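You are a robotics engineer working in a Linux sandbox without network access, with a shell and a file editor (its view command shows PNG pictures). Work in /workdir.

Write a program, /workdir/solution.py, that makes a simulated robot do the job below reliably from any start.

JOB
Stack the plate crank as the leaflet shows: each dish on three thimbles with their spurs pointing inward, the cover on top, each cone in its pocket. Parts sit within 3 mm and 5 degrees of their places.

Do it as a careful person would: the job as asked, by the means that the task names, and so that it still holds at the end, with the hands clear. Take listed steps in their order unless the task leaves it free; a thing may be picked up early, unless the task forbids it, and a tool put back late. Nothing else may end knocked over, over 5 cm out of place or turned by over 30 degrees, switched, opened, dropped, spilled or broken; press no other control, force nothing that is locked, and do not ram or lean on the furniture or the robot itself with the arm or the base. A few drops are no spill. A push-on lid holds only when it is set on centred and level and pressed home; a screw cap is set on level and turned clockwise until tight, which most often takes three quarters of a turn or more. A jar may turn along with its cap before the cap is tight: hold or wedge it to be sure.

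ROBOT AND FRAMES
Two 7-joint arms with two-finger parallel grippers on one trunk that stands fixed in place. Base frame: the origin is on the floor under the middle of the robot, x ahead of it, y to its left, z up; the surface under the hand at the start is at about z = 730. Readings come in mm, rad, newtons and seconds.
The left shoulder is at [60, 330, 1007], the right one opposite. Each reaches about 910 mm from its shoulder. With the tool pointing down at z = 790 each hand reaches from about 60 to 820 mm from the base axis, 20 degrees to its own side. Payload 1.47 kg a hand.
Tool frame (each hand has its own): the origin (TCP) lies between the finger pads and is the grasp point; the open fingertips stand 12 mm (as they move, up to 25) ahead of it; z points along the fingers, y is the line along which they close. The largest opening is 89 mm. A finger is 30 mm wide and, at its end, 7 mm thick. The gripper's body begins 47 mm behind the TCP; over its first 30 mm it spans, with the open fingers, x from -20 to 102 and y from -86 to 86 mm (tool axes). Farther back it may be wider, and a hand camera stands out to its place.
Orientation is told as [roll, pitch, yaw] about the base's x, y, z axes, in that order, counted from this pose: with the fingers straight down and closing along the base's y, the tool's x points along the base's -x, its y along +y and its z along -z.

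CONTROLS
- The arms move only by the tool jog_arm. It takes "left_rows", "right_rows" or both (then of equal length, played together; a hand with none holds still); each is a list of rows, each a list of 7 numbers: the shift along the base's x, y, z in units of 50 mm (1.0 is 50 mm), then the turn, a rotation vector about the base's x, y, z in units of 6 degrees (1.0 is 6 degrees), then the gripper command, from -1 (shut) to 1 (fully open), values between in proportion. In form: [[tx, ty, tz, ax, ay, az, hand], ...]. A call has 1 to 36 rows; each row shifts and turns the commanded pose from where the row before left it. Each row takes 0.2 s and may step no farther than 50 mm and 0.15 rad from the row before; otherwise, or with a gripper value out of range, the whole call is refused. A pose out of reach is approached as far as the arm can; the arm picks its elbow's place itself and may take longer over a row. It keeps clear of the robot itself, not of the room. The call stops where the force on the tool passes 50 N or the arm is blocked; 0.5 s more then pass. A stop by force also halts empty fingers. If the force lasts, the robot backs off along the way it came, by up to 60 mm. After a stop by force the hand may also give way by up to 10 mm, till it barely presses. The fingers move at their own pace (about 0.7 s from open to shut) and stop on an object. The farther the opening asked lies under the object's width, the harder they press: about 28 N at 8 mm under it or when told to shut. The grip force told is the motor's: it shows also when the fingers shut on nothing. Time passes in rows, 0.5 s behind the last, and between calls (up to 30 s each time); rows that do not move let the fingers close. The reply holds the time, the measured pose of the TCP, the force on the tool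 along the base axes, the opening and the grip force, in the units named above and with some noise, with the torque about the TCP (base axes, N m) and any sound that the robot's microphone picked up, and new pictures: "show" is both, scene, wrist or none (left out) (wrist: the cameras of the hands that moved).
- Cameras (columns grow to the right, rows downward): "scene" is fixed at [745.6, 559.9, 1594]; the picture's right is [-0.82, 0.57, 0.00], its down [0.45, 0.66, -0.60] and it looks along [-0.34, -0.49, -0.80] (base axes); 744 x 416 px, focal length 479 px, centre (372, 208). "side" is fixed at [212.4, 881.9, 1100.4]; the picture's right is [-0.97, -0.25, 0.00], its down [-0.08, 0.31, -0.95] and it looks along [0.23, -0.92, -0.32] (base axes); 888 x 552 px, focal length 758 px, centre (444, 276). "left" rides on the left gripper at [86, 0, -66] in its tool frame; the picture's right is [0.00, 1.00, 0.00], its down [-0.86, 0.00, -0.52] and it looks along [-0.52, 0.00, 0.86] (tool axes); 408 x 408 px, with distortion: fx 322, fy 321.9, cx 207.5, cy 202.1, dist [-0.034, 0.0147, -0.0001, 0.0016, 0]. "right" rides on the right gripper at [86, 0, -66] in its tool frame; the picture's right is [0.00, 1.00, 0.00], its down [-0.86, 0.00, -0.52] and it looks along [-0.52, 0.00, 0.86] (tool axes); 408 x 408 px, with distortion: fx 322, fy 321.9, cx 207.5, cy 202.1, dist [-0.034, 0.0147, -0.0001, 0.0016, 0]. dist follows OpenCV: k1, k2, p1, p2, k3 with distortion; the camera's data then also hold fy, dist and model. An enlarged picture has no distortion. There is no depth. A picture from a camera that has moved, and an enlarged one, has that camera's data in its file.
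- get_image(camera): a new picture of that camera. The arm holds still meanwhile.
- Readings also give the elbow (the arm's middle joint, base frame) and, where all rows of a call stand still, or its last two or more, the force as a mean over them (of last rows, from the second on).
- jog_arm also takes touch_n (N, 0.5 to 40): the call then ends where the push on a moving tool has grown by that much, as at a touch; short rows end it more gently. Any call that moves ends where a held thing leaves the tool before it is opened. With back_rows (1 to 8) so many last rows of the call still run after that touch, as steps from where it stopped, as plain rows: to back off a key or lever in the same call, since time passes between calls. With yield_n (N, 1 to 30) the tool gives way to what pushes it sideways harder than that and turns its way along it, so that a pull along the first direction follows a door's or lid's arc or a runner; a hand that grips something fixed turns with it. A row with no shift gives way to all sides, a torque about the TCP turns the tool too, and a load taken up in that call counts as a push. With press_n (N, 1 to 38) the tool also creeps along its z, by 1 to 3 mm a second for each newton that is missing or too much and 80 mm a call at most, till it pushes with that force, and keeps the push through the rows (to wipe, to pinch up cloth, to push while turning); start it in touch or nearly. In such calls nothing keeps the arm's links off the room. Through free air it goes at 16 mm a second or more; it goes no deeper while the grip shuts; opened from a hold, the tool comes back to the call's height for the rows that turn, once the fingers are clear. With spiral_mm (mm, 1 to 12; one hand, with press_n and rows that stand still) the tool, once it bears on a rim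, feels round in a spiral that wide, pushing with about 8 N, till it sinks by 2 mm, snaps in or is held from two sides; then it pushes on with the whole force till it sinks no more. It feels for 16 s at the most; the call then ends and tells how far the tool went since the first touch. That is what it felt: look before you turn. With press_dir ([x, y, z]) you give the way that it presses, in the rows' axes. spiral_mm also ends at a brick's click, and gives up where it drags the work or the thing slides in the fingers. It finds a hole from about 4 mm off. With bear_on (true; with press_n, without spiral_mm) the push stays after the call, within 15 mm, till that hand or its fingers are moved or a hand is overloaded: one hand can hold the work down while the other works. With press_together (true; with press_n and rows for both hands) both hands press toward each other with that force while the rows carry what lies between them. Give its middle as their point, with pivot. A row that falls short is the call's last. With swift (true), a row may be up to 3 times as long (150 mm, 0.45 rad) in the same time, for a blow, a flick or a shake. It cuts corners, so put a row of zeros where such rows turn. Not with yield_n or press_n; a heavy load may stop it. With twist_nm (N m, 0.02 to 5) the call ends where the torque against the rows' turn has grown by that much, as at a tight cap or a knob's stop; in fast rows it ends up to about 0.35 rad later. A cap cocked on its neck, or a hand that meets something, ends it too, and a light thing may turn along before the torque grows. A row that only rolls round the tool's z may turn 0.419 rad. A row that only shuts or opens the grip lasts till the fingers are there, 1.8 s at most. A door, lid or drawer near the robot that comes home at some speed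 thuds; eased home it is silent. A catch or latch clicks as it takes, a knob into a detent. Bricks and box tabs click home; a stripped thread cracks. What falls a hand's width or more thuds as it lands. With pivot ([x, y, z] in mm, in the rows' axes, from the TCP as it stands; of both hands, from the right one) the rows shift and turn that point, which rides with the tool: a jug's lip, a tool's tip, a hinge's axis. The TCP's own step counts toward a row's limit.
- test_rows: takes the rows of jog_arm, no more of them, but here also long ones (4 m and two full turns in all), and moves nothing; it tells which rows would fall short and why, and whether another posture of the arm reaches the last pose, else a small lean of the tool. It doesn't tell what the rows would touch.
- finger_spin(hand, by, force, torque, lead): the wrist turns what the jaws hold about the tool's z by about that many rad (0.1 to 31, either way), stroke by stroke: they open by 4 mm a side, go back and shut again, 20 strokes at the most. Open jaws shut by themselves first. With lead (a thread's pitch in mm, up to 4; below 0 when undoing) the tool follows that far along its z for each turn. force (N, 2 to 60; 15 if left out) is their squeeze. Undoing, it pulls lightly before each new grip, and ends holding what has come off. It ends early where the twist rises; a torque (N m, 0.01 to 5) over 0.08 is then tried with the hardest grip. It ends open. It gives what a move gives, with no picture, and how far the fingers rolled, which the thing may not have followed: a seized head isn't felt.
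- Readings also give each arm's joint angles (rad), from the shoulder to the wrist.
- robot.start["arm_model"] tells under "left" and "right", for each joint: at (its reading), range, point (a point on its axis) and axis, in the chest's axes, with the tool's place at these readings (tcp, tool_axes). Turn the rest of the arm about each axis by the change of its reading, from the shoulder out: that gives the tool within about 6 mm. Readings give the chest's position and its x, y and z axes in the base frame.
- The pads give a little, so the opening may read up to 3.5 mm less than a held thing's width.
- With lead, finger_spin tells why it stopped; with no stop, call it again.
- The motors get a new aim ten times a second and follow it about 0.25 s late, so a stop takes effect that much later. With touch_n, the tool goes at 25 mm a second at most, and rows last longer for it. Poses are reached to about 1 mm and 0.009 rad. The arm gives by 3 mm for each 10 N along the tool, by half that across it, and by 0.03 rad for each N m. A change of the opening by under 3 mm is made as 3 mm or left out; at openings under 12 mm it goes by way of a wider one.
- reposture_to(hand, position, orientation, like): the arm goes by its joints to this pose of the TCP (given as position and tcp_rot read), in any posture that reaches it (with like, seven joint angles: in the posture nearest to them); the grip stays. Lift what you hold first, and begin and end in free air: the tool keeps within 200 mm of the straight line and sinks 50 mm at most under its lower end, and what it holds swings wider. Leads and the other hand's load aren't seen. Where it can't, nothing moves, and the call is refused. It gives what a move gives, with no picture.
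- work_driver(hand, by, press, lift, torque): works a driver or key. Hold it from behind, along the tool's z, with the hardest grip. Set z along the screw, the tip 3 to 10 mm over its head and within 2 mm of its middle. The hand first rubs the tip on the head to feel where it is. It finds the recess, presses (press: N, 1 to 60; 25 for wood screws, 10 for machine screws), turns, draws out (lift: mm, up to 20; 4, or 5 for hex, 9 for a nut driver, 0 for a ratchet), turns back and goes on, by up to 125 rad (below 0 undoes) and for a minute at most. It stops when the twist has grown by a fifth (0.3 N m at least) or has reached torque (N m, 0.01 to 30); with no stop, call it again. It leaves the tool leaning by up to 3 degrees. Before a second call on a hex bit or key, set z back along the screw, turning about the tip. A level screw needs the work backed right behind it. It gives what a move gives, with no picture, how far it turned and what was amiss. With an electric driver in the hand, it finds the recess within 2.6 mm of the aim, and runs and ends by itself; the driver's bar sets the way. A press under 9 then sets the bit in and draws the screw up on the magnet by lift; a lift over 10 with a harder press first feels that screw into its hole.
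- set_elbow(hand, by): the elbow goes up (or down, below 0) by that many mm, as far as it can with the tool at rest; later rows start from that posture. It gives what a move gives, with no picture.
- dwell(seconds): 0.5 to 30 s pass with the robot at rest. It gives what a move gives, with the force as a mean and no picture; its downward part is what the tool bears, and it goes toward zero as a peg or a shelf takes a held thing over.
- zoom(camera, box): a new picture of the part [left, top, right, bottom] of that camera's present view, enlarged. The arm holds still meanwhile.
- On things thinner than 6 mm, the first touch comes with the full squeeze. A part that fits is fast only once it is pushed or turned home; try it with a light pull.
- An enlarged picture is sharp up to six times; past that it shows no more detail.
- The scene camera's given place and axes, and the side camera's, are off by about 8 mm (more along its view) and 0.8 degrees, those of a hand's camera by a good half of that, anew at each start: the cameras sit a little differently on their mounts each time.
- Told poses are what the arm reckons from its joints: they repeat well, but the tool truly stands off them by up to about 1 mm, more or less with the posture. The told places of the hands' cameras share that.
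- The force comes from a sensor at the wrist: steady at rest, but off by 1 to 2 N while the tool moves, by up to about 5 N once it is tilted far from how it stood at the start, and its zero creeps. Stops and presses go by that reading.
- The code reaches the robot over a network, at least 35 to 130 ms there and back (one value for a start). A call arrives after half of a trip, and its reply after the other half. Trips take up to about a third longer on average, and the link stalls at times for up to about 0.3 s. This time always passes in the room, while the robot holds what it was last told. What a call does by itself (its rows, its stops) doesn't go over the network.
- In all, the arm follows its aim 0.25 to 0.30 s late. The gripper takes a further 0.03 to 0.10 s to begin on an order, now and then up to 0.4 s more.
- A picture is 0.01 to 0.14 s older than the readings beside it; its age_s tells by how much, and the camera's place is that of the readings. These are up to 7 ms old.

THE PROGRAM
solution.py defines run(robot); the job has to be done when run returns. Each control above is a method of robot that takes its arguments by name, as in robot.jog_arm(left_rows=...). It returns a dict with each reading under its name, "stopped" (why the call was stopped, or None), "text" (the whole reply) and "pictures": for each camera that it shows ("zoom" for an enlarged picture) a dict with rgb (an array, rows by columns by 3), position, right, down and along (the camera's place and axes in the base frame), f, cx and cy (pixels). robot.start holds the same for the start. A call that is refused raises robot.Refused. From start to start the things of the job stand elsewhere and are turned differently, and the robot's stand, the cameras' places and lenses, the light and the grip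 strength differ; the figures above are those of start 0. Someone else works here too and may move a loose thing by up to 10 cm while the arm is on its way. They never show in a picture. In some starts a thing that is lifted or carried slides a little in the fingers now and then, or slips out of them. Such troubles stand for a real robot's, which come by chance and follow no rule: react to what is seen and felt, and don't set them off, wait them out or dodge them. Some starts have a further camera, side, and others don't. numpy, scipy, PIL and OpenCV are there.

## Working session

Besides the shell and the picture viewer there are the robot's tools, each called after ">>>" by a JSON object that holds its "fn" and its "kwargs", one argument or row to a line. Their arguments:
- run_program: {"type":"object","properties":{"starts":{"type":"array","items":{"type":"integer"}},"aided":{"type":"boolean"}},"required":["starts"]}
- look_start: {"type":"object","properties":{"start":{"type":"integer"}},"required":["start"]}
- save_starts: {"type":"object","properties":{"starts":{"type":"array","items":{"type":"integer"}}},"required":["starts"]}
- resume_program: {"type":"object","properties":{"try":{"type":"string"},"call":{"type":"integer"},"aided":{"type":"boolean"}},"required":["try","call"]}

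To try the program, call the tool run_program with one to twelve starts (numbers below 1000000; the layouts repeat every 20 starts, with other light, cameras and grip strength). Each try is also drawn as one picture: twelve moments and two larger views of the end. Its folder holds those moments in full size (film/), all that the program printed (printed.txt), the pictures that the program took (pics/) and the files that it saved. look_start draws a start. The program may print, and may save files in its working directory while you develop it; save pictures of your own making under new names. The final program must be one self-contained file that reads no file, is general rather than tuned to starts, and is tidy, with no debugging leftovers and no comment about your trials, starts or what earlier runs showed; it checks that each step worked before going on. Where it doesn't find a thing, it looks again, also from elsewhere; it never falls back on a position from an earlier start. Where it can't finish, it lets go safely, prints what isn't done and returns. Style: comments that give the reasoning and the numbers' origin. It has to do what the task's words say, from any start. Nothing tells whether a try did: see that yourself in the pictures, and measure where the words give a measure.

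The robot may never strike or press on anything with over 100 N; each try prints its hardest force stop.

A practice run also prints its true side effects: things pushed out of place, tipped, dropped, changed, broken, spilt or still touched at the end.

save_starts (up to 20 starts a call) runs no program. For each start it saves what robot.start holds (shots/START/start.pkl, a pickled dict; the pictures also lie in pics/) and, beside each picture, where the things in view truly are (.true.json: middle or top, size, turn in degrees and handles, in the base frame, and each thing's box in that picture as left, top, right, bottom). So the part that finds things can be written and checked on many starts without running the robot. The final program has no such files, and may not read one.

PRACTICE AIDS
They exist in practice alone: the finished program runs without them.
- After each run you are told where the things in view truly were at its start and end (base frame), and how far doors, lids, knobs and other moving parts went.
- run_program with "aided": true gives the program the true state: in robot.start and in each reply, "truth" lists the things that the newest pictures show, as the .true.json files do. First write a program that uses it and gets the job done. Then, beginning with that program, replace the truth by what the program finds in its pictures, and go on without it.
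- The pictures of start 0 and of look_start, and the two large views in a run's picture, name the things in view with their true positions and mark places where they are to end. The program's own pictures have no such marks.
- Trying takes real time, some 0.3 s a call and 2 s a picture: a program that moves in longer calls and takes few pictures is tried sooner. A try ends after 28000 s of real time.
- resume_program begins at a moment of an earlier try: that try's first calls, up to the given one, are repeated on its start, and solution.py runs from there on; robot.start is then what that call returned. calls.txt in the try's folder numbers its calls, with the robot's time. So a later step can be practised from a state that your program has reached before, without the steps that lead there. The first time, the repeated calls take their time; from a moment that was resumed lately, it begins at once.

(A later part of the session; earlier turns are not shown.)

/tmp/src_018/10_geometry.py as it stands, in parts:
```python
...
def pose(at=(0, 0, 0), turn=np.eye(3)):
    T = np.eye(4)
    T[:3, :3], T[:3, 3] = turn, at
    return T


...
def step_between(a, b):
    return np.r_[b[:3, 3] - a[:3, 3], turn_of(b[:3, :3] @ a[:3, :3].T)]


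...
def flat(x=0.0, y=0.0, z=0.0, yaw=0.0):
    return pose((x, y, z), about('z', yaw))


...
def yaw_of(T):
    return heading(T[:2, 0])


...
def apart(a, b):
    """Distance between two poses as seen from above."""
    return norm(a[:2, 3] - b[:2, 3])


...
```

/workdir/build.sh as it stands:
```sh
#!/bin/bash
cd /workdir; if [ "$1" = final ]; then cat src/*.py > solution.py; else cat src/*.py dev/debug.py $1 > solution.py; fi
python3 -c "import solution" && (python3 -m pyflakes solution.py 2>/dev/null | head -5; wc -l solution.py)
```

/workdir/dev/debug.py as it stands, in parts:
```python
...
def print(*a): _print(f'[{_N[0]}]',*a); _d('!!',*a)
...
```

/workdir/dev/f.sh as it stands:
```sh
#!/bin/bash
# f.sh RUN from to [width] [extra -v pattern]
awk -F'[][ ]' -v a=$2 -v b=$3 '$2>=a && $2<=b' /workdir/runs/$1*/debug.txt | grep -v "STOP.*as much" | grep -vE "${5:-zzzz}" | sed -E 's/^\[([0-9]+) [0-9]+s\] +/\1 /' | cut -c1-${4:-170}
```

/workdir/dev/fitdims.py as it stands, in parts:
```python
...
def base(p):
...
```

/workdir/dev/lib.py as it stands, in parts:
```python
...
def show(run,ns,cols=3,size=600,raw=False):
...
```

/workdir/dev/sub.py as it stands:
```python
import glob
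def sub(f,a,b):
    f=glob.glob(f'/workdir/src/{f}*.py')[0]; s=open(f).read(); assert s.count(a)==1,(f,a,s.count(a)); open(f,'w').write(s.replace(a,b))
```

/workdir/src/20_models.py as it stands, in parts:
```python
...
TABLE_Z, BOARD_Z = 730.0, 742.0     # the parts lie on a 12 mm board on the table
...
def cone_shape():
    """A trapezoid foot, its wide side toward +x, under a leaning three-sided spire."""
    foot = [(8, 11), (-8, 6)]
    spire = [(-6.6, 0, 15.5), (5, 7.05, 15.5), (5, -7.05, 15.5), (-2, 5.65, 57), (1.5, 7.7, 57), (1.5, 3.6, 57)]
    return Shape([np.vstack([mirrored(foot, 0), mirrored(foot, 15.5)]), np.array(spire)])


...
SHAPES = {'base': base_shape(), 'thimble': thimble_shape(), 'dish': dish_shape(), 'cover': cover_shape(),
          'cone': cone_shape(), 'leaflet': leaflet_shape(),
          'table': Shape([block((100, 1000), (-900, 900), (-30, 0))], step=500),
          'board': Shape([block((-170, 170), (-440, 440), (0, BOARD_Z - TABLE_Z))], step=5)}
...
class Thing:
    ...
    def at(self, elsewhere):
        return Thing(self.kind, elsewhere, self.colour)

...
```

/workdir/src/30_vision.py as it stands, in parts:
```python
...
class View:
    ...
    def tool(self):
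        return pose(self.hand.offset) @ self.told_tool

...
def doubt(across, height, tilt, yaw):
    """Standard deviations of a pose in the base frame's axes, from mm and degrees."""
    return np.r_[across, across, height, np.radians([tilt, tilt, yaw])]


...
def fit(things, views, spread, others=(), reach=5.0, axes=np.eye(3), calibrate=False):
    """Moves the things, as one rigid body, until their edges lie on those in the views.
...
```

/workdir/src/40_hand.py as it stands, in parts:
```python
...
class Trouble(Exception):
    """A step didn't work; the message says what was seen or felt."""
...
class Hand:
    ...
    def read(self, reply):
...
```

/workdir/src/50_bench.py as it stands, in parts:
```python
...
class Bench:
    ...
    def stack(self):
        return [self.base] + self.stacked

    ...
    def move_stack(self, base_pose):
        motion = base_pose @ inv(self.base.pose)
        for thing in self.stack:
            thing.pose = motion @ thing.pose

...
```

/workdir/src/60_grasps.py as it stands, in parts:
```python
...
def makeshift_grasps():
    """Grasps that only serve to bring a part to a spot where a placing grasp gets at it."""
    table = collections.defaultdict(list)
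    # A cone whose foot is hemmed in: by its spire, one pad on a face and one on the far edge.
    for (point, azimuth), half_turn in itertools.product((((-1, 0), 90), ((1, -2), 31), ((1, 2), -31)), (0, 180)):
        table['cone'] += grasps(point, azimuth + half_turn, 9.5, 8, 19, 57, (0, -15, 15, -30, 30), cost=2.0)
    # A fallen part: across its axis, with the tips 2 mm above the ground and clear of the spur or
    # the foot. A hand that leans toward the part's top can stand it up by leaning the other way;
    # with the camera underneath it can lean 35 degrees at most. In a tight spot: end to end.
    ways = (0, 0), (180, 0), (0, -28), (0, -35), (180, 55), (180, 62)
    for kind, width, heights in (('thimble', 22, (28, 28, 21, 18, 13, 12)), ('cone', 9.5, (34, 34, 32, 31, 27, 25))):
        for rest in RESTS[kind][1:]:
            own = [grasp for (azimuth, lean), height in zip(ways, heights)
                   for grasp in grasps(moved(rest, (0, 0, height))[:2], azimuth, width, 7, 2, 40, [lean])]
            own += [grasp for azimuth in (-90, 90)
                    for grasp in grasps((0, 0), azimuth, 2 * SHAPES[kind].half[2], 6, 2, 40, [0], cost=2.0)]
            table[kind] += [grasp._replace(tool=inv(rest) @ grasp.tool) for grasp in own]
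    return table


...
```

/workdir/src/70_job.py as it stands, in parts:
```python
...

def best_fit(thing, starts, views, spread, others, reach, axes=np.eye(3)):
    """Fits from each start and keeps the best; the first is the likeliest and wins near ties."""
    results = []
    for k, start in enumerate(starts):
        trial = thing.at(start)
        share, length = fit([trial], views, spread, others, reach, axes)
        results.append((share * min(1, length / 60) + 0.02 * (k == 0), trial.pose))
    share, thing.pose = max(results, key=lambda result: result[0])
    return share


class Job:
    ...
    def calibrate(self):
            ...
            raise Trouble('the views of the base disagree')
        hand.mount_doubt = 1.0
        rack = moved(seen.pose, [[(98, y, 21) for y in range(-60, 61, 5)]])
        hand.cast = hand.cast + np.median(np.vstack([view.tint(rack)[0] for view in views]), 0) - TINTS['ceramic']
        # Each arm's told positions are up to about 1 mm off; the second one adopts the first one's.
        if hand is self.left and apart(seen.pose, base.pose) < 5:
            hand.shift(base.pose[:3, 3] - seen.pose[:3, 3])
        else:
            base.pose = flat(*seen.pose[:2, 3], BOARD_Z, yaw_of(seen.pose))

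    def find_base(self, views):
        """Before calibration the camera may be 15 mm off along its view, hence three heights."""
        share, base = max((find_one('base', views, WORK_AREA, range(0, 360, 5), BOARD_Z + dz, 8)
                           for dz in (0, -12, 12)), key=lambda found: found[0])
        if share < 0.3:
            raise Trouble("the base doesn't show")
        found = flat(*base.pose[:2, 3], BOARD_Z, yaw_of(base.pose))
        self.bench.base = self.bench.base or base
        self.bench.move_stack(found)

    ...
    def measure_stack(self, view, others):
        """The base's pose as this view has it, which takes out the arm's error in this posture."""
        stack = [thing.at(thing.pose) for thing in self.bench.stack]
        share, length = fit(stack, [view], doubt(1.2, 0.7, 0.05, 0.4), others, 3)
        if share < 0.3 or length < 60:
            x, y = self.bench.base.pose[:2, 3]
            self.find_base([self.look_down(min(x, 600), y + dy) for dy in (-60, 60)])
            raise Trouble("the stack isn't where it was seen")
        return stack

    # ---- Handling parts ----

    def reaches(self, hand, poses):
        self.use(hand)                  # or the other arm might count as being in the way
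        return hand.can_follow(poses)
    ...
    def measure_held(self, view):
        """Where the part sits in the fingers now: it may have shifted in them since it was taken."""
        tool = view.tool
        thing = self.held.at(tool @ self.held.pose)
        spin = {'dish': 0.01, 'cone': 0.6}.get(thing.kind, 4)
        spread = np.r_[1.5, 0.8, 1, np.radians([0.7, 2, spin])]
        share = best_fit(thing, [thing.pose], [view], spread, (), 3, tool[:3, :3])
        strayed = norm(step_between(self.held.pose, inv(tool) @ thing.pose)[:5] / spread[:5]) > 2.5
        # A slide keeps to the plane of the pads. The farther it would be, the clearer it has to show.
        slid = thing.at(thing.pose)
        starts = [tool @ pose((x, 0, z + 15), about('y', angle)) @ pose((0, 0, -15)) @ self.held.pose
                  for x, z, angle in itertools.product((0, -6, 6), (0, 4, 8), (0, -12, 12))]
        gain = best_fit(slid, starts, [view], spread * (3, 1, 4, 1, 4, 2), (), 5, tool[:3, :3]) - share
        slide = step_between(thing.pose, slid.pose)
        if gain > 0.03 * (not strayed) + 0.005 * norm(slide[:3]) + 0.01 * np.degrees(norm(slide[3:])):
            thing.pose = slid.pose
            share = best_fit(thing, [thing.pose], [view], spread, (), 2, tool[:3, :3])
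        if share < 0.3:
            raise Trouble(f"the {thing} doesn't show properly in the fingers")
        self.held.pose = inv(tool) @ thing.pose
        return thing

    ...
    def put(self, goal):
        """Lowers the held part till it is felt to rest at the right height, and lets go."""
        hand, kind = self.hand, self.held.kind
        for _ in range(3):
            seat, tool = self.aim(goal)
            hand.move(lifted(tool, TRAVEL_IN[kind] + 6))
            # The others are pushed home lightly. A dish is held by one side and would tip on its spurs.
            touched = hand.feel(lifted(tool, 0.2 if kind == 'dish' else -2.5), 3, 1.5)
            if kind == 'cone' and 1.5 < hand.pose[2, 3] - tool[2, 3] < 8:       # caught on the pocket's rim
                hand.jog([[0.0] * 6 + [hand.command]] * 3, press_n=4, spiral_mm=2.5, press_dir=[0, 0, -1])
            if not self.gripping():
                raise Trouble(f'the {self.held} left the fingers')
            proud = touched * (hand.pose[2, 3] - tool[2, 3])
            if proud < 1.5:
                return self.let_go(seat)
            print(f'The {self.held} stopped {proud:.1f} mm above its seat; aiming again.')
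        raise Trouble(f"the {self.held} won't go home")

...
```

```bash
cd /workdir && cat > /tmp/e.py <<'E'
exec(open('dev/sub.py').read())
sub('20',"spire = [(-6.6, 0, 15.5), (5, 7.05, 15.5), (5, -7.05, 15.5), (-2, 5.65, 57), (1.5, 7.7, 57), (1.5, 3.6, 57)]",
"spire = [(-6.3, 0, 15.5), (5.6, 7.05, 15.5), (5.6, -7.05, 15.5), (-1.7, 5.65, 57), (1.5, 7.7, 57), (1.5, 3.6, 57)]")
sub('70',"""            if kind == 'cone' and 1.5 < hand.pose[2, 3] - tool[2, 3] < 8:       # caught on the pocket's rim""",
"""            if kind == 'cone' and 3 < hand.pose[2, 3] - tool[2, 3] < 8:         # caught on the pocket's rim""")
sub('70',"""            proud = touched * (hand.pose[2, 3] - tool[2, 3])
            if proud < 1.5:""","""            # Over half way in, a part that only rubs drops home once the fingers open.
            proud = touched * (hand.pose[2, 3] - tool[2, 3])
            if proud < 3:""")
sub('70',"""            raise Trouble("the stack isn't where it was seen")
        return stack
""","""            raise Trouble("the stack isn't where it was seen")
        if apart(stack[0].pose, self.bench.base.pose) > 2 or abs(step_between(self.bench.base.pose, stack[0].pose)[5]) > 0.025:
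            # More than the arm's error: the base has been nudged, so the old pose is no guide.
            fit(stack, [view], doubt(3, 0.7, 0.05, 1.5), others, 4)
            self.bench.move_stack(levelled(stack[0].pose))
        return stack
""")
sub('70',"""        found = flat(*base.pose[:2, 3], BOARD_Z, yaw_of(base.pose))
        self.bench.base = self.bench.base or base
        self.bench.move_stack(found)""","""        self.bench.base = self.bench.base or base
        self.bench.move_stack(levelled(base.pose))""")
sub('70',"base.pose = flat(*seen.pose[:2, 3], BOARD_Z, yaw_of(seen.pose))","base.pose = levelled(seen.pose)")
sub('70','''def best_fit(thing, starts, views, spread, others, reach, axes=np.eye(3)):
    """Fits from each start and keeps the best; the first is the likeliest and wins near ties."""
    results = []
    for k, start in enumerate(starts):
        trial = thing.at(start)
        share, length = fit([trial], views, spread, others, reach, axes)
        results.append((share * min(1, length / 60) + 0.02 * (k == 0), trial.pose))
''','''def levelled(at):
    return flat(*at[:2, 3], BOARD_Z, yaw_of(at))


def best_fit(thing, starts, views, spread, others, reach, axes=np.eye(3), penalty=lambda at: 0.0):
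    """Fits from each start and keeps the best; the first is the likeliest and wins near ties."""
    results = []
    for k, start in enumerate(starts):
        trial = thing.at(start)
        share, length = fit([trial], views, spread, others, reach, axes)
        results.append((share * min(1, length / 60) + 0.02 * (k == 0) - penalty(trial.pose), trial.pose))
''')
sub('70','''        # A slide keeps to the plane of the pads. The farther it would be, the clearer it has to show.
        slid = thing.at(thing.pose)
''','''
        def unlikeliness(at):
            """A part slides out of the pads more readily than across them or round in them."""
            step = step_between(inv(tool) @ thing.pose, inv(tool) @ at)
            return 0.012 * norm(step[:2]) + 0.003 * abs(step[2]) + 0.012 * np.degrees(norm(step[3:]))

        # A slide keeps to the plane of the pads. The farther it would be, the clearer it has to show.
        slid = thing.at(thing.pose)
''')
sub('70','''        gain = best_fit(slid, starts, [view], spread * (3, 1, 4, 1, 4, 2), (), 5, tool[:3, :3]) - share
        slide = step_between(thing.pose, slid.pose)
        if gain > 0.03 * (not strayed) + 0.005 * norm(slide[:3]) + 0.01 * np.degrees(norm(slide[3:])):
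''','''        gain = best_fit(slid, starts, [view], spread * (3, 1, 4, 1, 4, 2), (), 5, tool[:3, :3], unlikeliness) - share
        if gain > 0.03 * (not strayed):
''')
sub('60',"""2 * SHAPES[kind].half[2], 6, 2, 40, [0], cost=2.0)]""","""2 * SHAPES[kind].half[2], 6, 2, 40, [0], (0, -9, 9), 2.0)]""")
E
python3 /tmp/e.py && ./build.sh && cat dev/t9.py | head -60
```

```text
1549 solution.py
exec(open('/workdir/dev/lib.py').read())
def world(d,keep=('board','leaflet','base')):
    b=Bench()
    for k,c,p in d['things']:
        if k in keep: setattr(b,k,Thing(k,p))
    return b
def final_views(d,ns):
    out=[]
    for n in ns:
        last=[v for v in d['views'] if v['side']==d['views'][n]['side']][-1]
        for k in('mount','offset','cast'): d['views'][n][k]=last[k]
        out.append(getview(d,n))
    return out
def trace(b,V,area=WORK_AREA,fallen=True,kinds=('dish','thimble')):
    global fit
    f0=fit; L=[]
    def f(things,*a,**k):
        r=f0(things,*a,**k); L.append((r[0]*min(1,r[1]/100),r[1],things[0])); return r
    fit=f; b.take_stock(V,area,fallen); fit=f0
    for kind in kinds:
        print(kind,' '.join(f"{q:.2f}{'*' if t in b.loose else ''}({t.middle[0]:.0f},{t.middle[1]:.0f}{',L' if t.rest is not UPRIGHT else ''}{','+str(t.colour) if kind in('dish','cone') else ''})" for q,l,t in sorted([x for x in L if x[2].kind==kind],key=lambda x:-x[0])[:18]))
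if __name__=='__main__':
    d=load('019_start46'); print([(n,v['call']) for n,v in enumerate(d['views'][:40])])
    V=final_views(d,[0,1,2,3,4,5,11,12,13,14]); trace(world(d),V,fallen=False)
    V=final_views(d,range(28,38)); b=world(d)
    b.stacked=[Thing(k,p,c) for k,c,p in d['things'] if k=='thimble' and 750<p[2,3]<760]
    trace(b,V); Image.fromarray(mosaic(V)).save('pics/a.png')
```

>>> {"fn": "run_program", "kwargs": {
  "starts": [64,66,67,78,40,43,50,52],
  "aided": true
}}

```text
start 64: the program ran to its end; ended at 704 s after 443 calls; force stops 0; side effects: none; picture: runs/023_start64/film.png
truly, at the start (base frame, mm): crank base middle [495.0, -95.0, 754.0], turned 21.0 degrees; kiln thimble middle [426.0, -246.0, 761.0], turned 95.0 degrees; kiln thimble middle [637.0, -69.0, 761.0], turned -178.0 degrees; kiln thimble middle [585.0, -320.0, 761.0], turned -168.0 degrees; glazed dish middle [431.0, 301.0, 750.0], turned 8.0 degrees; kiln thimble middle [647.0, -296.0, 761.0], turned -119.0 degrees; kiln thimble middle [501.0, -282.0, 761.0], turned 173.0 degrees; kiln thimble middle [483.0, -339.0, 761.0], turned 157.0 degrees; glazed dish middle [565.0, 105.0, 750.0], turned -90.0 degrees; kiln thimble middle [411.0, -376.0, 761.0], turned 151.0 degrees; kiln thimble middle [507.0, -405.0, 761.0], turned 103.0 degrees; kiln thimble middle [558.0, -412.0, 761.0], turned -169.0 degrees; glazed dish middle [440.0, 105.0, 750.0], turned -90.0 degrees; kiln thimble middle [411.0, -472.0, 761.0], turned -132.0 degrees; kiln thimble middle [652.0, -350.0, 761.0], turned -140.0 degrees; kiln thimble middle [602.0, -437.0, 761.0], turned -168.0 degrees
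truly, at the end (base frame, mm): crank base middle [496.0, -94.0, 754.0], turned 22.0 degrees; kiln thimble middle [473.0, -36.0, 777.0], turned -159.0 degrees; kiln thimble middle [539.0, -88.0, 777.0], turned 82.0 degrees; kiln thimble middle [540.0, -88.0, 807.0], turned 81.0 degrees; glazed dish middle [491.0, -80.0, 775.0], turned -75.0 degrees; kiln thimble middle [461.0, -119.0, 807.0], turned -39.0 degrees; kiln thimble middle [461.0, -119.0, 777.0], turned -38.0 degrees; kiln thimble middle [473.0, -35.0, 807.0], turned -158.0 degrees; glazed dish middle [491.0, -80.0, 805.0], turned -22.0 degrees; kiln thimble middle [539.0, -88.0, 837.0], turned 82.0 degrees; kiln thimble middle [461.0, -118.0, 837.0], turned -39.0 degrees; kiln thimble middle [539.0, -89.0, 867.0], turned 82.0 degrees; glazed dish middle [491.0, -80.0, 835.0], turned 173.0 degrees; kiln thimble middle [461.0, -118.0, 867.0], turned -39.0 degrees; kiln thimble middle [473.0, -35.0, 837.0], turned -158.0 degrees; kiln thimble middle [473.0, -35.0, 867.0], turned -158.0 degrees
[441] The crank is stacked.

start 66: the program ran to its end; ended at 761 s after 452 calls; force stops 0; side effects: none; picture: runs/023_start66/film.png
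truly, at the start (base frame, mm): crank base middle [416.0, -85.0, 754.0], turned -90.0 degrees; kiln thimble middle [322.0, -271.0, 761.0], turned -113.0 degrees; kiln thimble middle [410.0, -226.0, 761.0], turned -128.0 degrees; kiln thimble middle [481.0, -220.0, 761.0], turned 55.0 degrees; glazed dish middle [327.0, 261.0, 750.0], turned 134.0 degrees; kiln thimble middle [421.0, -329.0, 761.0], turned -107.0 degrees; kiln thimble middle [544.0, -178.0, 761.0], turned -154.0 degrees; kiln thimble middle [495.0, -301.0, 761.0], turned 134.0 degrees; glazed dish middle [590.0, 43.0, 750.0], turned 23.0 degrees; kiln thimble middle [288.0, -433.0, 761.0], turned 153.0 degrees; kiln thimble middle [400.0, -408.0, 761.0], turned 78.0 degrees; kiln thimble middle [308.0, -364.0, 761.0], turned 46.0 degrees; glazed dish middle [340.0, 105.0, 750.0], turned -90.0 degrees; kiln thimble middle [323.0, -491.0, 761.0], turned -164.0 degrees; kiln thimble middle [402.0, -465.0, 761.0], turned 115.0 degrees; kiln thimble middle [547.0, -460.0, 761.0], turned 58.0 degrees
truly, at the end (base frame, mm): crank base middle [417.0, -85.0, 754.0], turned -90.0 degrees; kiln thimble middle [407.0, -128.0, 807.0], turned -29.0 degrees; kiln thimble middle [480.0, -85.0, 777.0], turned 90.0 degrees; kiln thimble middle [406.0, -42.0, 777.0], turned -150.0 degrees; glazed dish middle [431.0, -85.0, 775.0], turned -16.0 degrees; kiln thimble middle [407.0, -42.0, 807.0], turned -150.0 degrees; kiln thimble middle [407.0, -127.0, 777.0], turned -30.0 degrees; kiln thimble middle [480.0, -86.0, 807.0], turned 91.0 degrees; glazed dish middle [431.0, -85.0, 805.0], turned 39.0 degrees; kiln thimble middle [407.0, -43.0, 837.0], turned -150.0 degrees; kiln thimble middle [481.0, -85.0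, 837.0], turned 90.0 degrees; kiln thimble middle [407.0, -128.0, 837.0], turned -30.0 degrees; glazed dish middle [431.0, -85.0, 835.0], turned -149.0 degrees; kiln thimble middle [407.0, -43.0, 867.0], turned -150.0 degrees; kiln thimble middle [407.0, -128.0, 867.0], turned -30.0 degrees; kiln thimble middle [481.0, -85.0, 867.0], turned 90.0 degrees
[433] Trying again: the left hand ended 4 mm from its goal (out of reach).
[450] The crank is stacked.

start 67: the program ran to its end; ended at 765 s after 466 calls; force stops 0; side effects: none; picture: runs/023_start67/film.png
truly, at the start (base frame, mm): crank base middle [542.0, -58.0, 754.0], turned -176.0 degrees; kiln thimble middle [403.0, -33.0, 761.0], turned 156.0 degrees; kiln thimble middle [359.0, -205.0, 761.0], turned 56.0 degrees; kiln thimble middle [426.0, -235.0, 761.0], turned 15.0 degrees; glazed dish middle [390.0, 235.0, 750.0], turned -90.0 degrees; kiln thimble middle [354.0, -97.0, 761.0], turned 4.0 degrees; kiln thimble middle [515.0, -243.0, 761.0], turned 91.0 degrees; kiln thimble middle [401.0, -143.0, 761.0], turned 173.0 degrees; glazed dish middle [515.0, 105.0, 750.0], turned -90.0 degrees; kiln thimble middle [381.0, -378.0, 761.0], turned 162.0 degrees; kiln thimble middle [491.0, -493.0, 761.0], turned 162.0 degrees; kiln thimble middle [654.0, -388.0, 761.0], turned 95.0 degrees; glazed dish middle [390.0, 105.0, 750.0], turned -90.0 degrees; kiln thimble middle [404.0, -481.0, 761.0], turned 178.0 degrees; kiln thimble middle [514.0, -346.0, 761.0], turned 18.0 degrees; kiln thimble middle [559.0, -433.0, 761.0], turned -160.0 degrees
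truly, at the end (base frame, mm): crank base middle [516.0, -105.0, 754.0], turned -175.0 degrees; kiln thimble middle [557.0, -92.0, 777.0], turned 125.0 degrees; kiln thimble middle [557.0, -92.0, 807.0], turned 124.0 degrees; kiln thimble middle [473.0, -99.0, 807.0], turned -116.0 degrees; glazed dish middle [517.0, -119.0, 775.0], turned 152.0 degrees; kiln thimble middle [521.0, -169.0, 807.0], turned 4.0 degrees; kiln thimble middle [521.0, -168.0, 777.0], turned 4.0 degrees; kiln thimble middle [473.0, -99.0, 777.0], turned -115.0 degrees; glazed dish middle [517.0, -120.0, 805.0], turned -174.0 degrees; kiln thimble middle [521.0, -169.0, 837.0], turned 5.0 degrees; kiln thimble middle [521.0, -170.0, 867.0], turned 6.0 degrees; kiln thimble middle [557.0, -92.0, 837.0], turned 125.0 degrees; glazed dish middle [516.0, -121.0, 835.0], turned 139.0 degrees; kiln thimble middle [557.0, -93.0, 867.0], turned 125.0 degrees; kiln thimble middle [472.0, -100.0, 837.0], turned -115.0 degrees; kiln thimble middle [473.0, -99.0, 867.0], turned -115.0 degrees
[73] Looking again: the views of the base disagree.
[83] Looking again: the base doesn't show.
[464] The crank is stacked.

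start 78: the program ran to its end; ended at 779 s after 465 calls; force stops 0; side effects: none; picture: runs/023_start78/film.png
truly, at the start (base frame, mm): crank base middle [516.0, 15.0, 754.0], turned -90.0 degrees; kiln thimble middle [397.0, 126.0, 761.0], turned 3.0 degrees; kiln thimble middle [518.0, -206.0, 761.0], turned 133.0 degrees; kiln thimble middle [415.0, -158.0, 761.0], turned 4.0 degrees; glazed dish middle [441.0, 357.0, 750.0], turned -19.0 degrees; kiln thimble middle [648.0, -107.0, 761.0], turned -66.0 degrees; kiln thimble middle [649.0, -8.0, 761.0], turned -77.0 degrees; kiln thimble middle [633.0, -222.0, 761.0], turned 58.0 degrees; glazed dish middle [686.0, 124.0, 750.0], turned 30.0 degrees; kiln thimble middle [410.0, -316.0, 761.0], turned -78.0 degrees; kiln thimble middle [457.0, -248.0, 761.0], turned 105.0 degrees; kiln thimble middle [616.0, -332.0, 761.0], turned 64.0 degrees; glazed dish middle [440.0, 205.0, 750.0], turned -90.0 degrees; kiln thimble middle [625.0, -387.0, 761.0], turned 174.0 degrees; kiln thimble middle [502.0, -365.0, 761.0], turned 115.0 degrees; kiln thimble middle [518.0, -265.0, 761.0], turned 46.0 degrees
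truly, at the end (base frame, mm): crank base middle [516.0, 14.0, 754.0], turned -90.0 degrees; kiln thimble middle [506.0, 57.0, 777.0], turned -149.0 degrees; kiln thimble middle [507.0, -28.0, 807.0], turned -30.0 degrees; kiln thimble middle [580.0, 15.0, 807.0], turned 91.0 degrees; glazed dish middle [531.0, 14.0, 775.0], turned -49.0 degrees; kiln thimble middle [580.0, 14.0, 777.0], turned 90.0 degrees; kiln thimble middle [507.0, -28.0, 777.0], turned -29.0 degrees; kiln thimble middle [507.0, 57.0, 807.0], turned -149.0 degrees; glazed dish middle [531.0, 14.0, 805.0], turned -62.0 degrees; kiln thimble middle [507.0, 56.0, 837.0], turned -150.0 degrees; kiln thimble middle [506.0, -28.0, 837.0], turned -29.0 degrees; kiln thimble middle [507.0, -29.0, 867.0], turned -30.0 degrees; glazed dish middle [531.0, 14.0, 835.0], turned -43.0 degrees; kiln thimble middle [507.0, 56.0, 867.0], turned -149.0 degrees; kiln thimble middle [580.0, 15.0, 867.0], turned 90.0 degrees; kiln thimble middle [580.0, 15.0, 837.0], turned 90.0 degrees
[84] Trying again: the thimble isn't where it was seen.
[463] The crank is stacked.

start 40: the program ran to its end; ended at 739 s after 492 calls; force stops 0; side effects: none; picture: runs/023_start40/film.png
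truly, at the start (base frame, mm): crank base middle [466.0, -35.0, 754.0], turned -90.0 degrees; kiln thimble middle [376.0, -196.0, 761.0], turned 95.0 degrees; kiln thimble middle [453.0, -201.0, 761.0], turned 132.0 degrees; kiln thimble middle [541.0, -159.0, 761.0], turned 118.0 degrees; glazed dish middle [379.0, 321.0, 750.0], turned -54.0 degrees; kiln thimble middle [352.0, -288.0, 761.0], turned 169.0 degrees; kiln thimble middle [592.0, -229.0, 761.0], turned -114.0 degrees; kiln thimble middle [469.0, -285.0, 761.0], turned 169.0 degrees; glazed dish middle [515.0, 155.0, 750.0], turned -90.0 degrees; kiln thimble middle [589.0, -347.0, 761.0], turned 171.0 degrees; kiln thimble middle [674.0, -374.0, 761.0], turned -115.0 degrees; kiln thimble middle [654.0, -290.0, 761.0], turned 19.0 degrees; glazed dish middle [390.0, 155.0, 750.0], turned -90.0 degrees; kiln thimble middle [466.0, -356.0, 761.0], turned 71.0 degrees; kiln thimble middle [452.0, -415.0, 761.0], turned 115.0 degrees; kiln thimble middle [403.0, -295.0, 761.0], turned 171.0 degrees
truly, at the end (base frame, mm): crank base middle [466.0, -37.0, 754.0], turned -89.0 degrees; kiln thimble middle [456.0, 5.0, 777.0], turned -149.0 degrees; kiln thimble middle [530.0, -36.0, 777.0], turned 91.0 degrees; kiln thimble middle [458.0, -80.0, 777.0], turned -29.0 degrees; glazed dish middle [482.0, -36.0, 775.0], turned 140.0 degrees; kiln thimble middle [458.0, -80.0, 837.0], turned -28.0 degrees; kiln thimble middle [458.0, -80.0, 807.0], turned -28.0 degrees; kiln thimble middle [531.0, -37.0, 807.0], turned 92.0 degrees; glazed dish middle [483.0, -38.0, 805.0], turned -33.0 degrees; kiln thimble middle [457.0, 4.0, 837.0], turned -149.0 degrees; kiln thimble middle [458.0, 3.0, 867.0],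 turned -149.0 degrees; kiln thimble middle [531.0, -37.0, 837.0], turned 91.0 degrees; glazed dish middle [482.0, -38.0, 835.0], turned -89.0 degrees; kiln thimble middle [531.0, -38.0, 867.0], turned 92.0 degrees; kiln thimble middle [457.0, 4.0, 807.0], turned -149.0 degrees; glazed dish middle [482.0, -38.0, 865.0], turned 12.0 degrees
[119] The thimble stopped 5.4 mm above its seat; aiming again.
[123] The thimble stopped 4.8 mm above its seat; aiming again.
[127] The thimble stopped 5.8 mm above its seat; aiming again.
[127] Trying again: the thimble won't go home.
[148] The thimble stopped 5.0 mm above its seat; aiming again.
[171] Trying again: the blue dish doesn't show properly in the fingers.
[490] The crank is stacked.

start 43: the program ran to its end; ended at 663 s after 427 calls; force stops 0; side effects: none; picture: runs/023_start43/film.png
truly, at the start (base frame, mm): crank base middle [454.0, -104.0, 754.0], turned -7.0 degrees; kiln thimble middle [355.0, -343.0, 761.0], turned 145.0 degrees; kiln thimble middle [374.0, -284.0, 761.0], turned 82.0 degrees; kiln thimble middle [597.0, -171.0, 761.0], turned -117.0 degrees; glazed dish middle [382.0, 233.0, 750.0], turned 90.0 degrees; kiln thimble middle [406.0, -359.0, 761.0], turned -7.0 degrees; kiln thimble middle [476.0, -363.0, 761.0], turned 12.0 degrees; kiln thimble middle [535.0, -302.0, 761.0], turned 143.0 degrees; glazed dish middle [524.0, 59.0, 750.0], turned -91.0 degrees; kiln thimble middle [374.0, -436.0, 761.0], turned 116.0 degrees; kiln thimble middle [506.0, -439.0, 761.0], turned 172.0 degrees; kiln thimble middle [627.0, -540.0, 761.0], turned 152.0 degrees; glazed dish middle [399.0, 62.0, 750.0], turned -91.0 degrees; kiln thimble middle [556.0, -435.0, 761.0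], turned 161.0 degrees; kiln thimble middle [662.0, -460.0, 761.0], turned -104.0 degrees; kiln thimble middle [340.0, -515.0, 761.0], turned 163.0 degrees
truly, at the end (base frame, mm): crank base middle [454.0, -106.0, 754.0], turned -7.0 degrees; kiln thimble middle [496.0, -121.0, 807.0], turned 52.0 degrees; kiln thimble middle [462.0, -43.0, 777.0], turned 173.0 degrees; kiln thimble middle [495.0, -121.0, 777.0], turned 53.0 degrees; glazed dish middle [456.0, -91.0, 775.0], turned 39.0 degrees; kiln thimble middle [411.0, -110.0, 807.0], turned -68.0 degrees; kiln thimble middle [462.0, -42.0, 807.0], turned 172.0 degrees; kiln thimble middle [411.0, -110.0, 777.0], turned -67.0 degrees; glazed dish middle [457.0, -91.0, 805.0], turned -157.0 degrees; kiln thimble middle [463.0, -43.0, 837.0], turned 173.0 degrees; kiln thimble middle [495.0, -121.0, 837.0], turned 52.0 degrees; kiln thimble middle [411.0, -109.0, 867.0], turned -67.0 degrees; glazed dish middle [456.0, -91.0, 835.0], turned -142.0 degrees; kiln thimble middle [411.0, -110.0, 837.0], turned -67.0 degrees; kiln thimble middle [495.0, -121.0, 867.0], turned 52.0 degrees; kiln thimble middle [463.0, -43.0, 867.0], turned 173.0 degrees
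[425] The crank is stacked.

start 50: the program ran to its end; ended at 783 s after 482 calls; force stops 0; side effects: none; picture: runs/023_start50/film.png
truly, at the start (base frame, mm): crank base middle [367.0, -41.0, 754.0], turned -91.0 degrees; kiln thimble middle [270.0, -215.0, 761.0], turned -25.0 degrees; kiln thimble middle [488.0, -154.0, 761.0], turned 168.0 degrees; kiln thimble middle [442.0, -174.0, 761.0], turned -165.0 degrees; glazed dish middle [268.0, 301.0, 750.0], turned 54.0 degrees; kiln thimble middle [273.0, -274.0, 761.0], turned 105.0 degrees; kiln thimble middle [332.0, -272.0, 761.0], turned 84.0 degrees; kiln thimble middle [470.0, -263.0, 761.0], turned 29.0 degrees; glazed dish middle [418.0, 148.0, 750.0], turned -91.0 degrees; kiln thimble middle [260.0, -365.0, 761.0], turned 28.0 degrees; kiln thimble middle [322.0, -393.0, 761.0], turned 70.0 degrees; kiln thimble middle [558.0, -329.0, 761.0], turned -128.0 degrees; glazed dish middle [293.0, 150.0, 750.0], turned -91.0 degrees; kiln thimble middle [395.0, -300.0, 761.0], turned 2.0 degrees; kiln thimble middle [562.0, -398.0, 761.0], turned -106.0 degrees; kiln thimble middle [432.0, -363.0, 761.0], turned 112.0 degrees
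truly, at the end (base frame, mm): crank base middle [453.0, -10.0, 754.0], turned -90.0 degrees; kiln thimble middle [444.0, -53.0, 777.0], turned -30.0 degrees; kiln thimble middle [517.0, -10.0, 777.0], turned 90.0 degrees; glazed dish middle [467.0, -10.0, 775.0], turned 97.0 degrees; kiln thimble middle [444.0, -53.0, 837.0], turned -30.0 degrees; kiln thimble middle [443.0, -53.0, 807.0], turned -30.0 degrees; kiln thimble middle [443.0, 33.0, 777.0], turned -150.0 degrees; glazed dish middle [468.0, -10.0, 805.0], turned -90.0 degrees; kiln thimble middle [444.0, 32.0, 867.0], turned -150.0 degrees; kiln thimble middle [517.0, -11.0, 867.0], turned 90.0 degrees; kiln thimble middle [517.0, -10.0, 837.0], turned 90.0 degrees; glazed dish middle [468.0, -10.0, 835.0], turned -151.0 degrees; kiln thimble middle [443.0, 32.0, 807.0], turned -150.0 degrees; kiln thimble middle [444.0, -53.0, 867.0], turned -30.0 degrees; kiln thimble middle [444.0, 32.0, 837.0], turned -150.0 degrees; glazed dish middle [468.0, -11.0, 865.0], turned -31.0 degrees
[24] Looking again: the base is not where it was seen.
[381] The white dish stopped 6.2 mm above its seat; aiming again.
[399] Trying again: the left hand ended 40 mm from its goal (stopped in row 4 (left hand): the held thing left the tool; the commanded pose is now the measured one).
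[480] The crank is stacked.

start 52: the program ran to its end; ended at 720 s after 445 calls; force stops 0; side effects: none; picture: runs/023_start52/film.png
truly, at the start (base frame, mm): crank base middle [336.0, -126.0, 754.0], turned -4.0 degrees; kiln thimble middle [276.0, -296.0, 761.0], turned 95.0 degrees; kiln thimble middle [354.0, -305.0, 761.0], turned -53.0 degrees; kiln thimble middle [447.0, -353.0, 761.0], turned 65.0 degrees; glazed dish middle [292.0, 251.0, 750.0], turned -92.0 degrees; kiln thimble middle [276.0, -369.0, 761.0], turned 106.0 degrees; kiln thimble middle [351.0, -373.0, 761.0], turned -92.0 degrees; kiln thimble middle [463.0, -254.0, 761.0], turned 96.0 degrees; glazed dish middle [543.0, 0.0, 750.0], turned 71.0 degrees; kiln thimble middle [234.0, -441.0, 761.0], turned 12.0 degrees; kiln thimble middle [383.0, -458.0, 761.0], turned 48.0 degrees; kiln thimble middle [462.0, -445.0, 761.0], turned 72.0 degrees; glazed dish middle [334.0, 55.0, 750.0], turned 89.0 degrees; kiln thimble middle [297.0, -527.0, 761.0], turned 49.0 degrees; kiln thimble middle [483.0, -534.0, 761.0], turned 3.0 degrees; kiln thimble middle [562.0, -400.0, 761.0], turned -88.0 degrees
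truly, at the end (base frame, mm): crank base middle [336.0, -125.0, 754.0], turned -4.0 degrees; kiln thimble middle [378.0, -138.0, 777.0], turned 56.0 degrees; kiln thimble middle [294.0, -132.0, 777.0], turned -64.0 degrees; kiln thimble middle [294.0, -132.0, 807.0], turned -65.0 degrees; glazed dish middle [337.0, -110.0, 775.0], turned -126.0 degrees; kiln thimble middle [378.0, -137.0, 807.0], turned 56.0 degrees; kiln thimble middle [341.0, -61.0, 807.0], turned 176.0 degrees; kiln thimble middle [341.0, -61.0, 777.0], turned 176.0 degrees; glazed dish middle [337.0, -110.0, 805.0], turned 157.0 degrees; kiln thimble middle [378.0, -137.0, 837.0], turned 55.0 degrees; kiln thimble middle [341.0, -61.0, 837.0], turned 177.0 degrees; kiln thimble middle [378.0, -137.0, 867.0], turned 55.0 degrees; glazed dish middle [338.0, -109.0, 835.0], turned 117.0 degrees; kiln thimble middle [340.0, -61.0, 867.0], turned 176.0 degrees; kiln thimble middle [294.0, -132.0, 867.0], turned -65.0 degrees; glazed dish middle [338.0, -110.0, 865.0], turned -155.0 degrees
[364] Trying again: the left hand ended 1 mm from its goal (stopped in row 2 (left hand): the held thing left the tool; the commanded pose is now the measured one).
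[443] The crank is stacked.
```

```bash
cd /workdir && ls runs/023_start64/film; python3 -c "
from PIL import Image
print(Image.open('runs/023_start64/film.png').size)
import glob
for f in sorted(glob.glob('runs/023_start64/film/*'))[-4:]: print(f,Image.open(f).size)"; dev/f.sh 023_start40 100 200 150 "fingers|sight|^\S+ \S+ +plan"
```

```text
00_0s.png
01_27s.png
02_51s.png
03_89s.png
04_132s.png
05_167s.png
06_212s.png
07_267s.png
08_333s.png
09_464s.png
10_572s.png
11_704s.png
(1280, 1000)
runs/023_start64/film/08_333s.png (640, 400)
runs/023_start64/film/09_464s.png (640, 400)
runs/023_start64/film/10_572s.png (640, 400)
runs/023_start64/film/11_704s.png (640, 400)
101 feel True d(-0.2,0.4,3.0|0.2,-0.1,0.1) [-0.7  0.7  0.5] 22.0
104 measure_stack v24 base q0.85 L148 (482.3,-34.9,742.0) y179.3 t0.0 d(-0.4,0.9,-0.0|-0.0,-0.0,-0.1)
104 check v24 thimble q0.73 (540.7,-35.9,758.3) y179.3 t0.5 d(0.3,-0.3,0.3|-0.4,-0.3,-0.1) n1
111 feel False d(-0.4,0.4,0.2|0.2,-0.1,-0.0) [0.  0.1 0.2] 36.9
117 measure_held v26 thimble q0.65 (453.9,14.2,802.3) y-66.6 t0.6 d(-0.3,0.1,0.1|0.2,0.6,6.2) n1
117 measure_held v26 thimble q0.63 (453.8,14.2,802.1) y-66.7 t0.8 d(-0.5,0.1,0.3|0.2,0.9,6.3) n27
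117 measure_stack v26 base q0.74 L532 (481.6,-35.7,742.5) y179.2 t0.0 d(-1.2,0.1,0.5|0.0,-0.0,-0.2)
119 feel True d(-0.6,0.4,7.9|0.3,-0.1,0.0) [-0.2  0.1 -0.3] 21.7
119 !! The thimble stopped 5.4 mm above its seat; aiming again.
121 measure_held v27 thimble q0.66 (455.1,14.5,802.7) y-61.1 t0.1 d(-0.0,-0.0,0.1|0.1,0.1,0.2) n1
121 measure_held v27 thimble q0.66 (455.1,14.5,802.7) y-61.1 t0.1 d(-0.0,-0.0,0.1|0.1,0.2,0.2) n27
121 measure_stack v27 base q0.75 L572 (481.7,-35.8,742.5) y179.2 t0.0 d(-1.1,0.0,0.5|0.0,-0.0,-0.2)
123 feel True d(-0.4,0.3,7.3|-0.1,0.2,-0.1) [-0.6  0.2 -0.3] 21.7
123 !! The thimble stopped 4.8 mm above its seat; aiming again.
125 measure_held v28 thimble q0.68 (454.7,14.5,803.6) y-60.7 t0.2 d(0.0,-0.0,0.0|0.0,0.0,0.1) n1
125 measure_held v28 thimble q0.68 (454.7,14.5,803.6) y-60.7 t0.1 d(0.0,-0.0,0.0|0.0,0.0,0.1) n27
125 measure_stack v28 base q0.74 L570 (481.6,-35.6,742.8) y179.2 t0.0 d(-1.1,0.3,0.8|-0.0,-0.0,-0.2)
127 feel True d(0.3,-0.5,8.3|0.0,0.2,0.3) [-1.4  0.8  0.3] 21.7
127 !! The thimble stopped 5.8 mm above its seat; aiming again.
127 !! Trying again: the thimble won't go home.
131 feel True d(0.4,0.2,6.0|0.1,-0.1,0.3) [-0.2  0.1  0.7] 21.7
140 feel False d(-0.5,0.0,0.3|0.1,0.0,0.1) [-0.2  0.1  0.3] 36.9
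146 measure_held v30 thimble q0.68 (454.3,14.2,803.5) y-60.4 t0.3 d(-0.0,0.1,-0.3|0.1,-0.0,-0.3) n1
146 measure_held v30 thimble q0.68 (454.4,14.2,803.5) y-60.5 t0.2 d(-0.0,0.1,-0.4|0.1,-0.1,-0.3) n27
146 measure_stack v30 base q0.78 L411 (481.5,-35.4,742.2) y179.2 t0.0 d(-1.2,0.4,0.2|-0.0,-0.0,-0.2)
148 feel True d(-0.5,0.3,7.5|-0.2,0.0,-0.0) [-0.8  0.   0.1] 21.7
148 !! The thimble stopped 5.0 mm above its seat; aiming again.
150 measure_held v31 thimble q0.68 (455.8,14.5,804.0) y-60.9 t0.1 d(0.0,-0.0,-0.1|0.0,-0.1,0.0) n1
150 measure_held v31 thimble q0.68 (455.8,14.5,804.0) y-61.0 t0.1 d(0.0,-0.0,-0.1|0.0,-0.1,0.1) n27
150 measure_stack v31 base q0.78 L407 (481.3,-35.5,742.4) y179.3 t0.0 d(-1.4,0.4,0.4|-0.0,-0.0,-0.1)
152 feel True d(-0.5,0.3,3.0|0.1,0.0,-0.2) [-0.6  0.7 -0.3] 21.7
155 measure_stack v32 base q0.86 L353 (481.5,-35.3,741.8) y179.4 t0.0 d(-1.2,0.5,-0.2|0.0,-0.0,-0.0)
155 check v32 thimble q0.73 (452.9,15.1,758.0) y-61.3 t0.3 d(-0.2,-0.1,0.2|-0.1,-0.2,-0.6) n1
165 feel False d(0.2,0.1,0.7|-0.3,-0.2,-0.0) [0.4 0.5 0. ] 24.9
171 measure_held v34 blue dish q0.19 (484.2,-33.8,810.1) y-60.5 t2.2 d(2.9,-1.3,2.0|-1.0,2.3,0.0) n1
171 measure_held v34 blue dish q0.22 (485.1,-34.7,799.5) y-60.5 t1.9 d(3.3,-0.1,12.6|-0.4,2.1,0.0) n27
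171 measure_held v34 blue dish q0.30 (485.1,-34.7,799.4) y-60.5 t1.8 d(-0.0,-0.0,0.1|-0.3,-0.1,-0.0) n1
176 feel True d(0.1,-0.6,11.1|0.2,0.0,-0.3) [0.4 0.1 0.4] 7.2
184 feel False d(-0.2,-0.1,0.3|0.1,0.2,-0.0) [ 0.3  0.4 -0.1] 24.3
190 measure_held v36 blue dish q0.64 (483.3,-35.9,812.4) y59.6 t0.2 d(0.1,0.1,-1.1|0.1,-0.3,0.0) n1
190 measure_held v36 blue dish q0.65 (483.3,-36.0,812.5) y59.6 t0.3 d(0.2,0.2,-1.1|-0.1,-0.2,-0.0) n27
190 measure_stack v36 base q0.57 L411 (483.0,-35.9,742.2) y179.6 t0.0 d(0.3,-0.1,0.2|0.0,0.0,0.2)
192 feel False d(0.7,0.4,0.3|0.1,0.1,-0.0) [ 0.   0.1 -0.6] 7.2
195 measure_stack v37 base q0.70 L871 (482.8,-36.1,742.1) y179.8 t0.0 d(0.1,-0.2,0.1|0.0,-0.0,0.4)
195 check v37 blue dish q0.80 (483.6,-35.3,767.1) y59.8 t0.4 d(0.8,0.7,0.1|0.3,-0.2,0.0) n1
```

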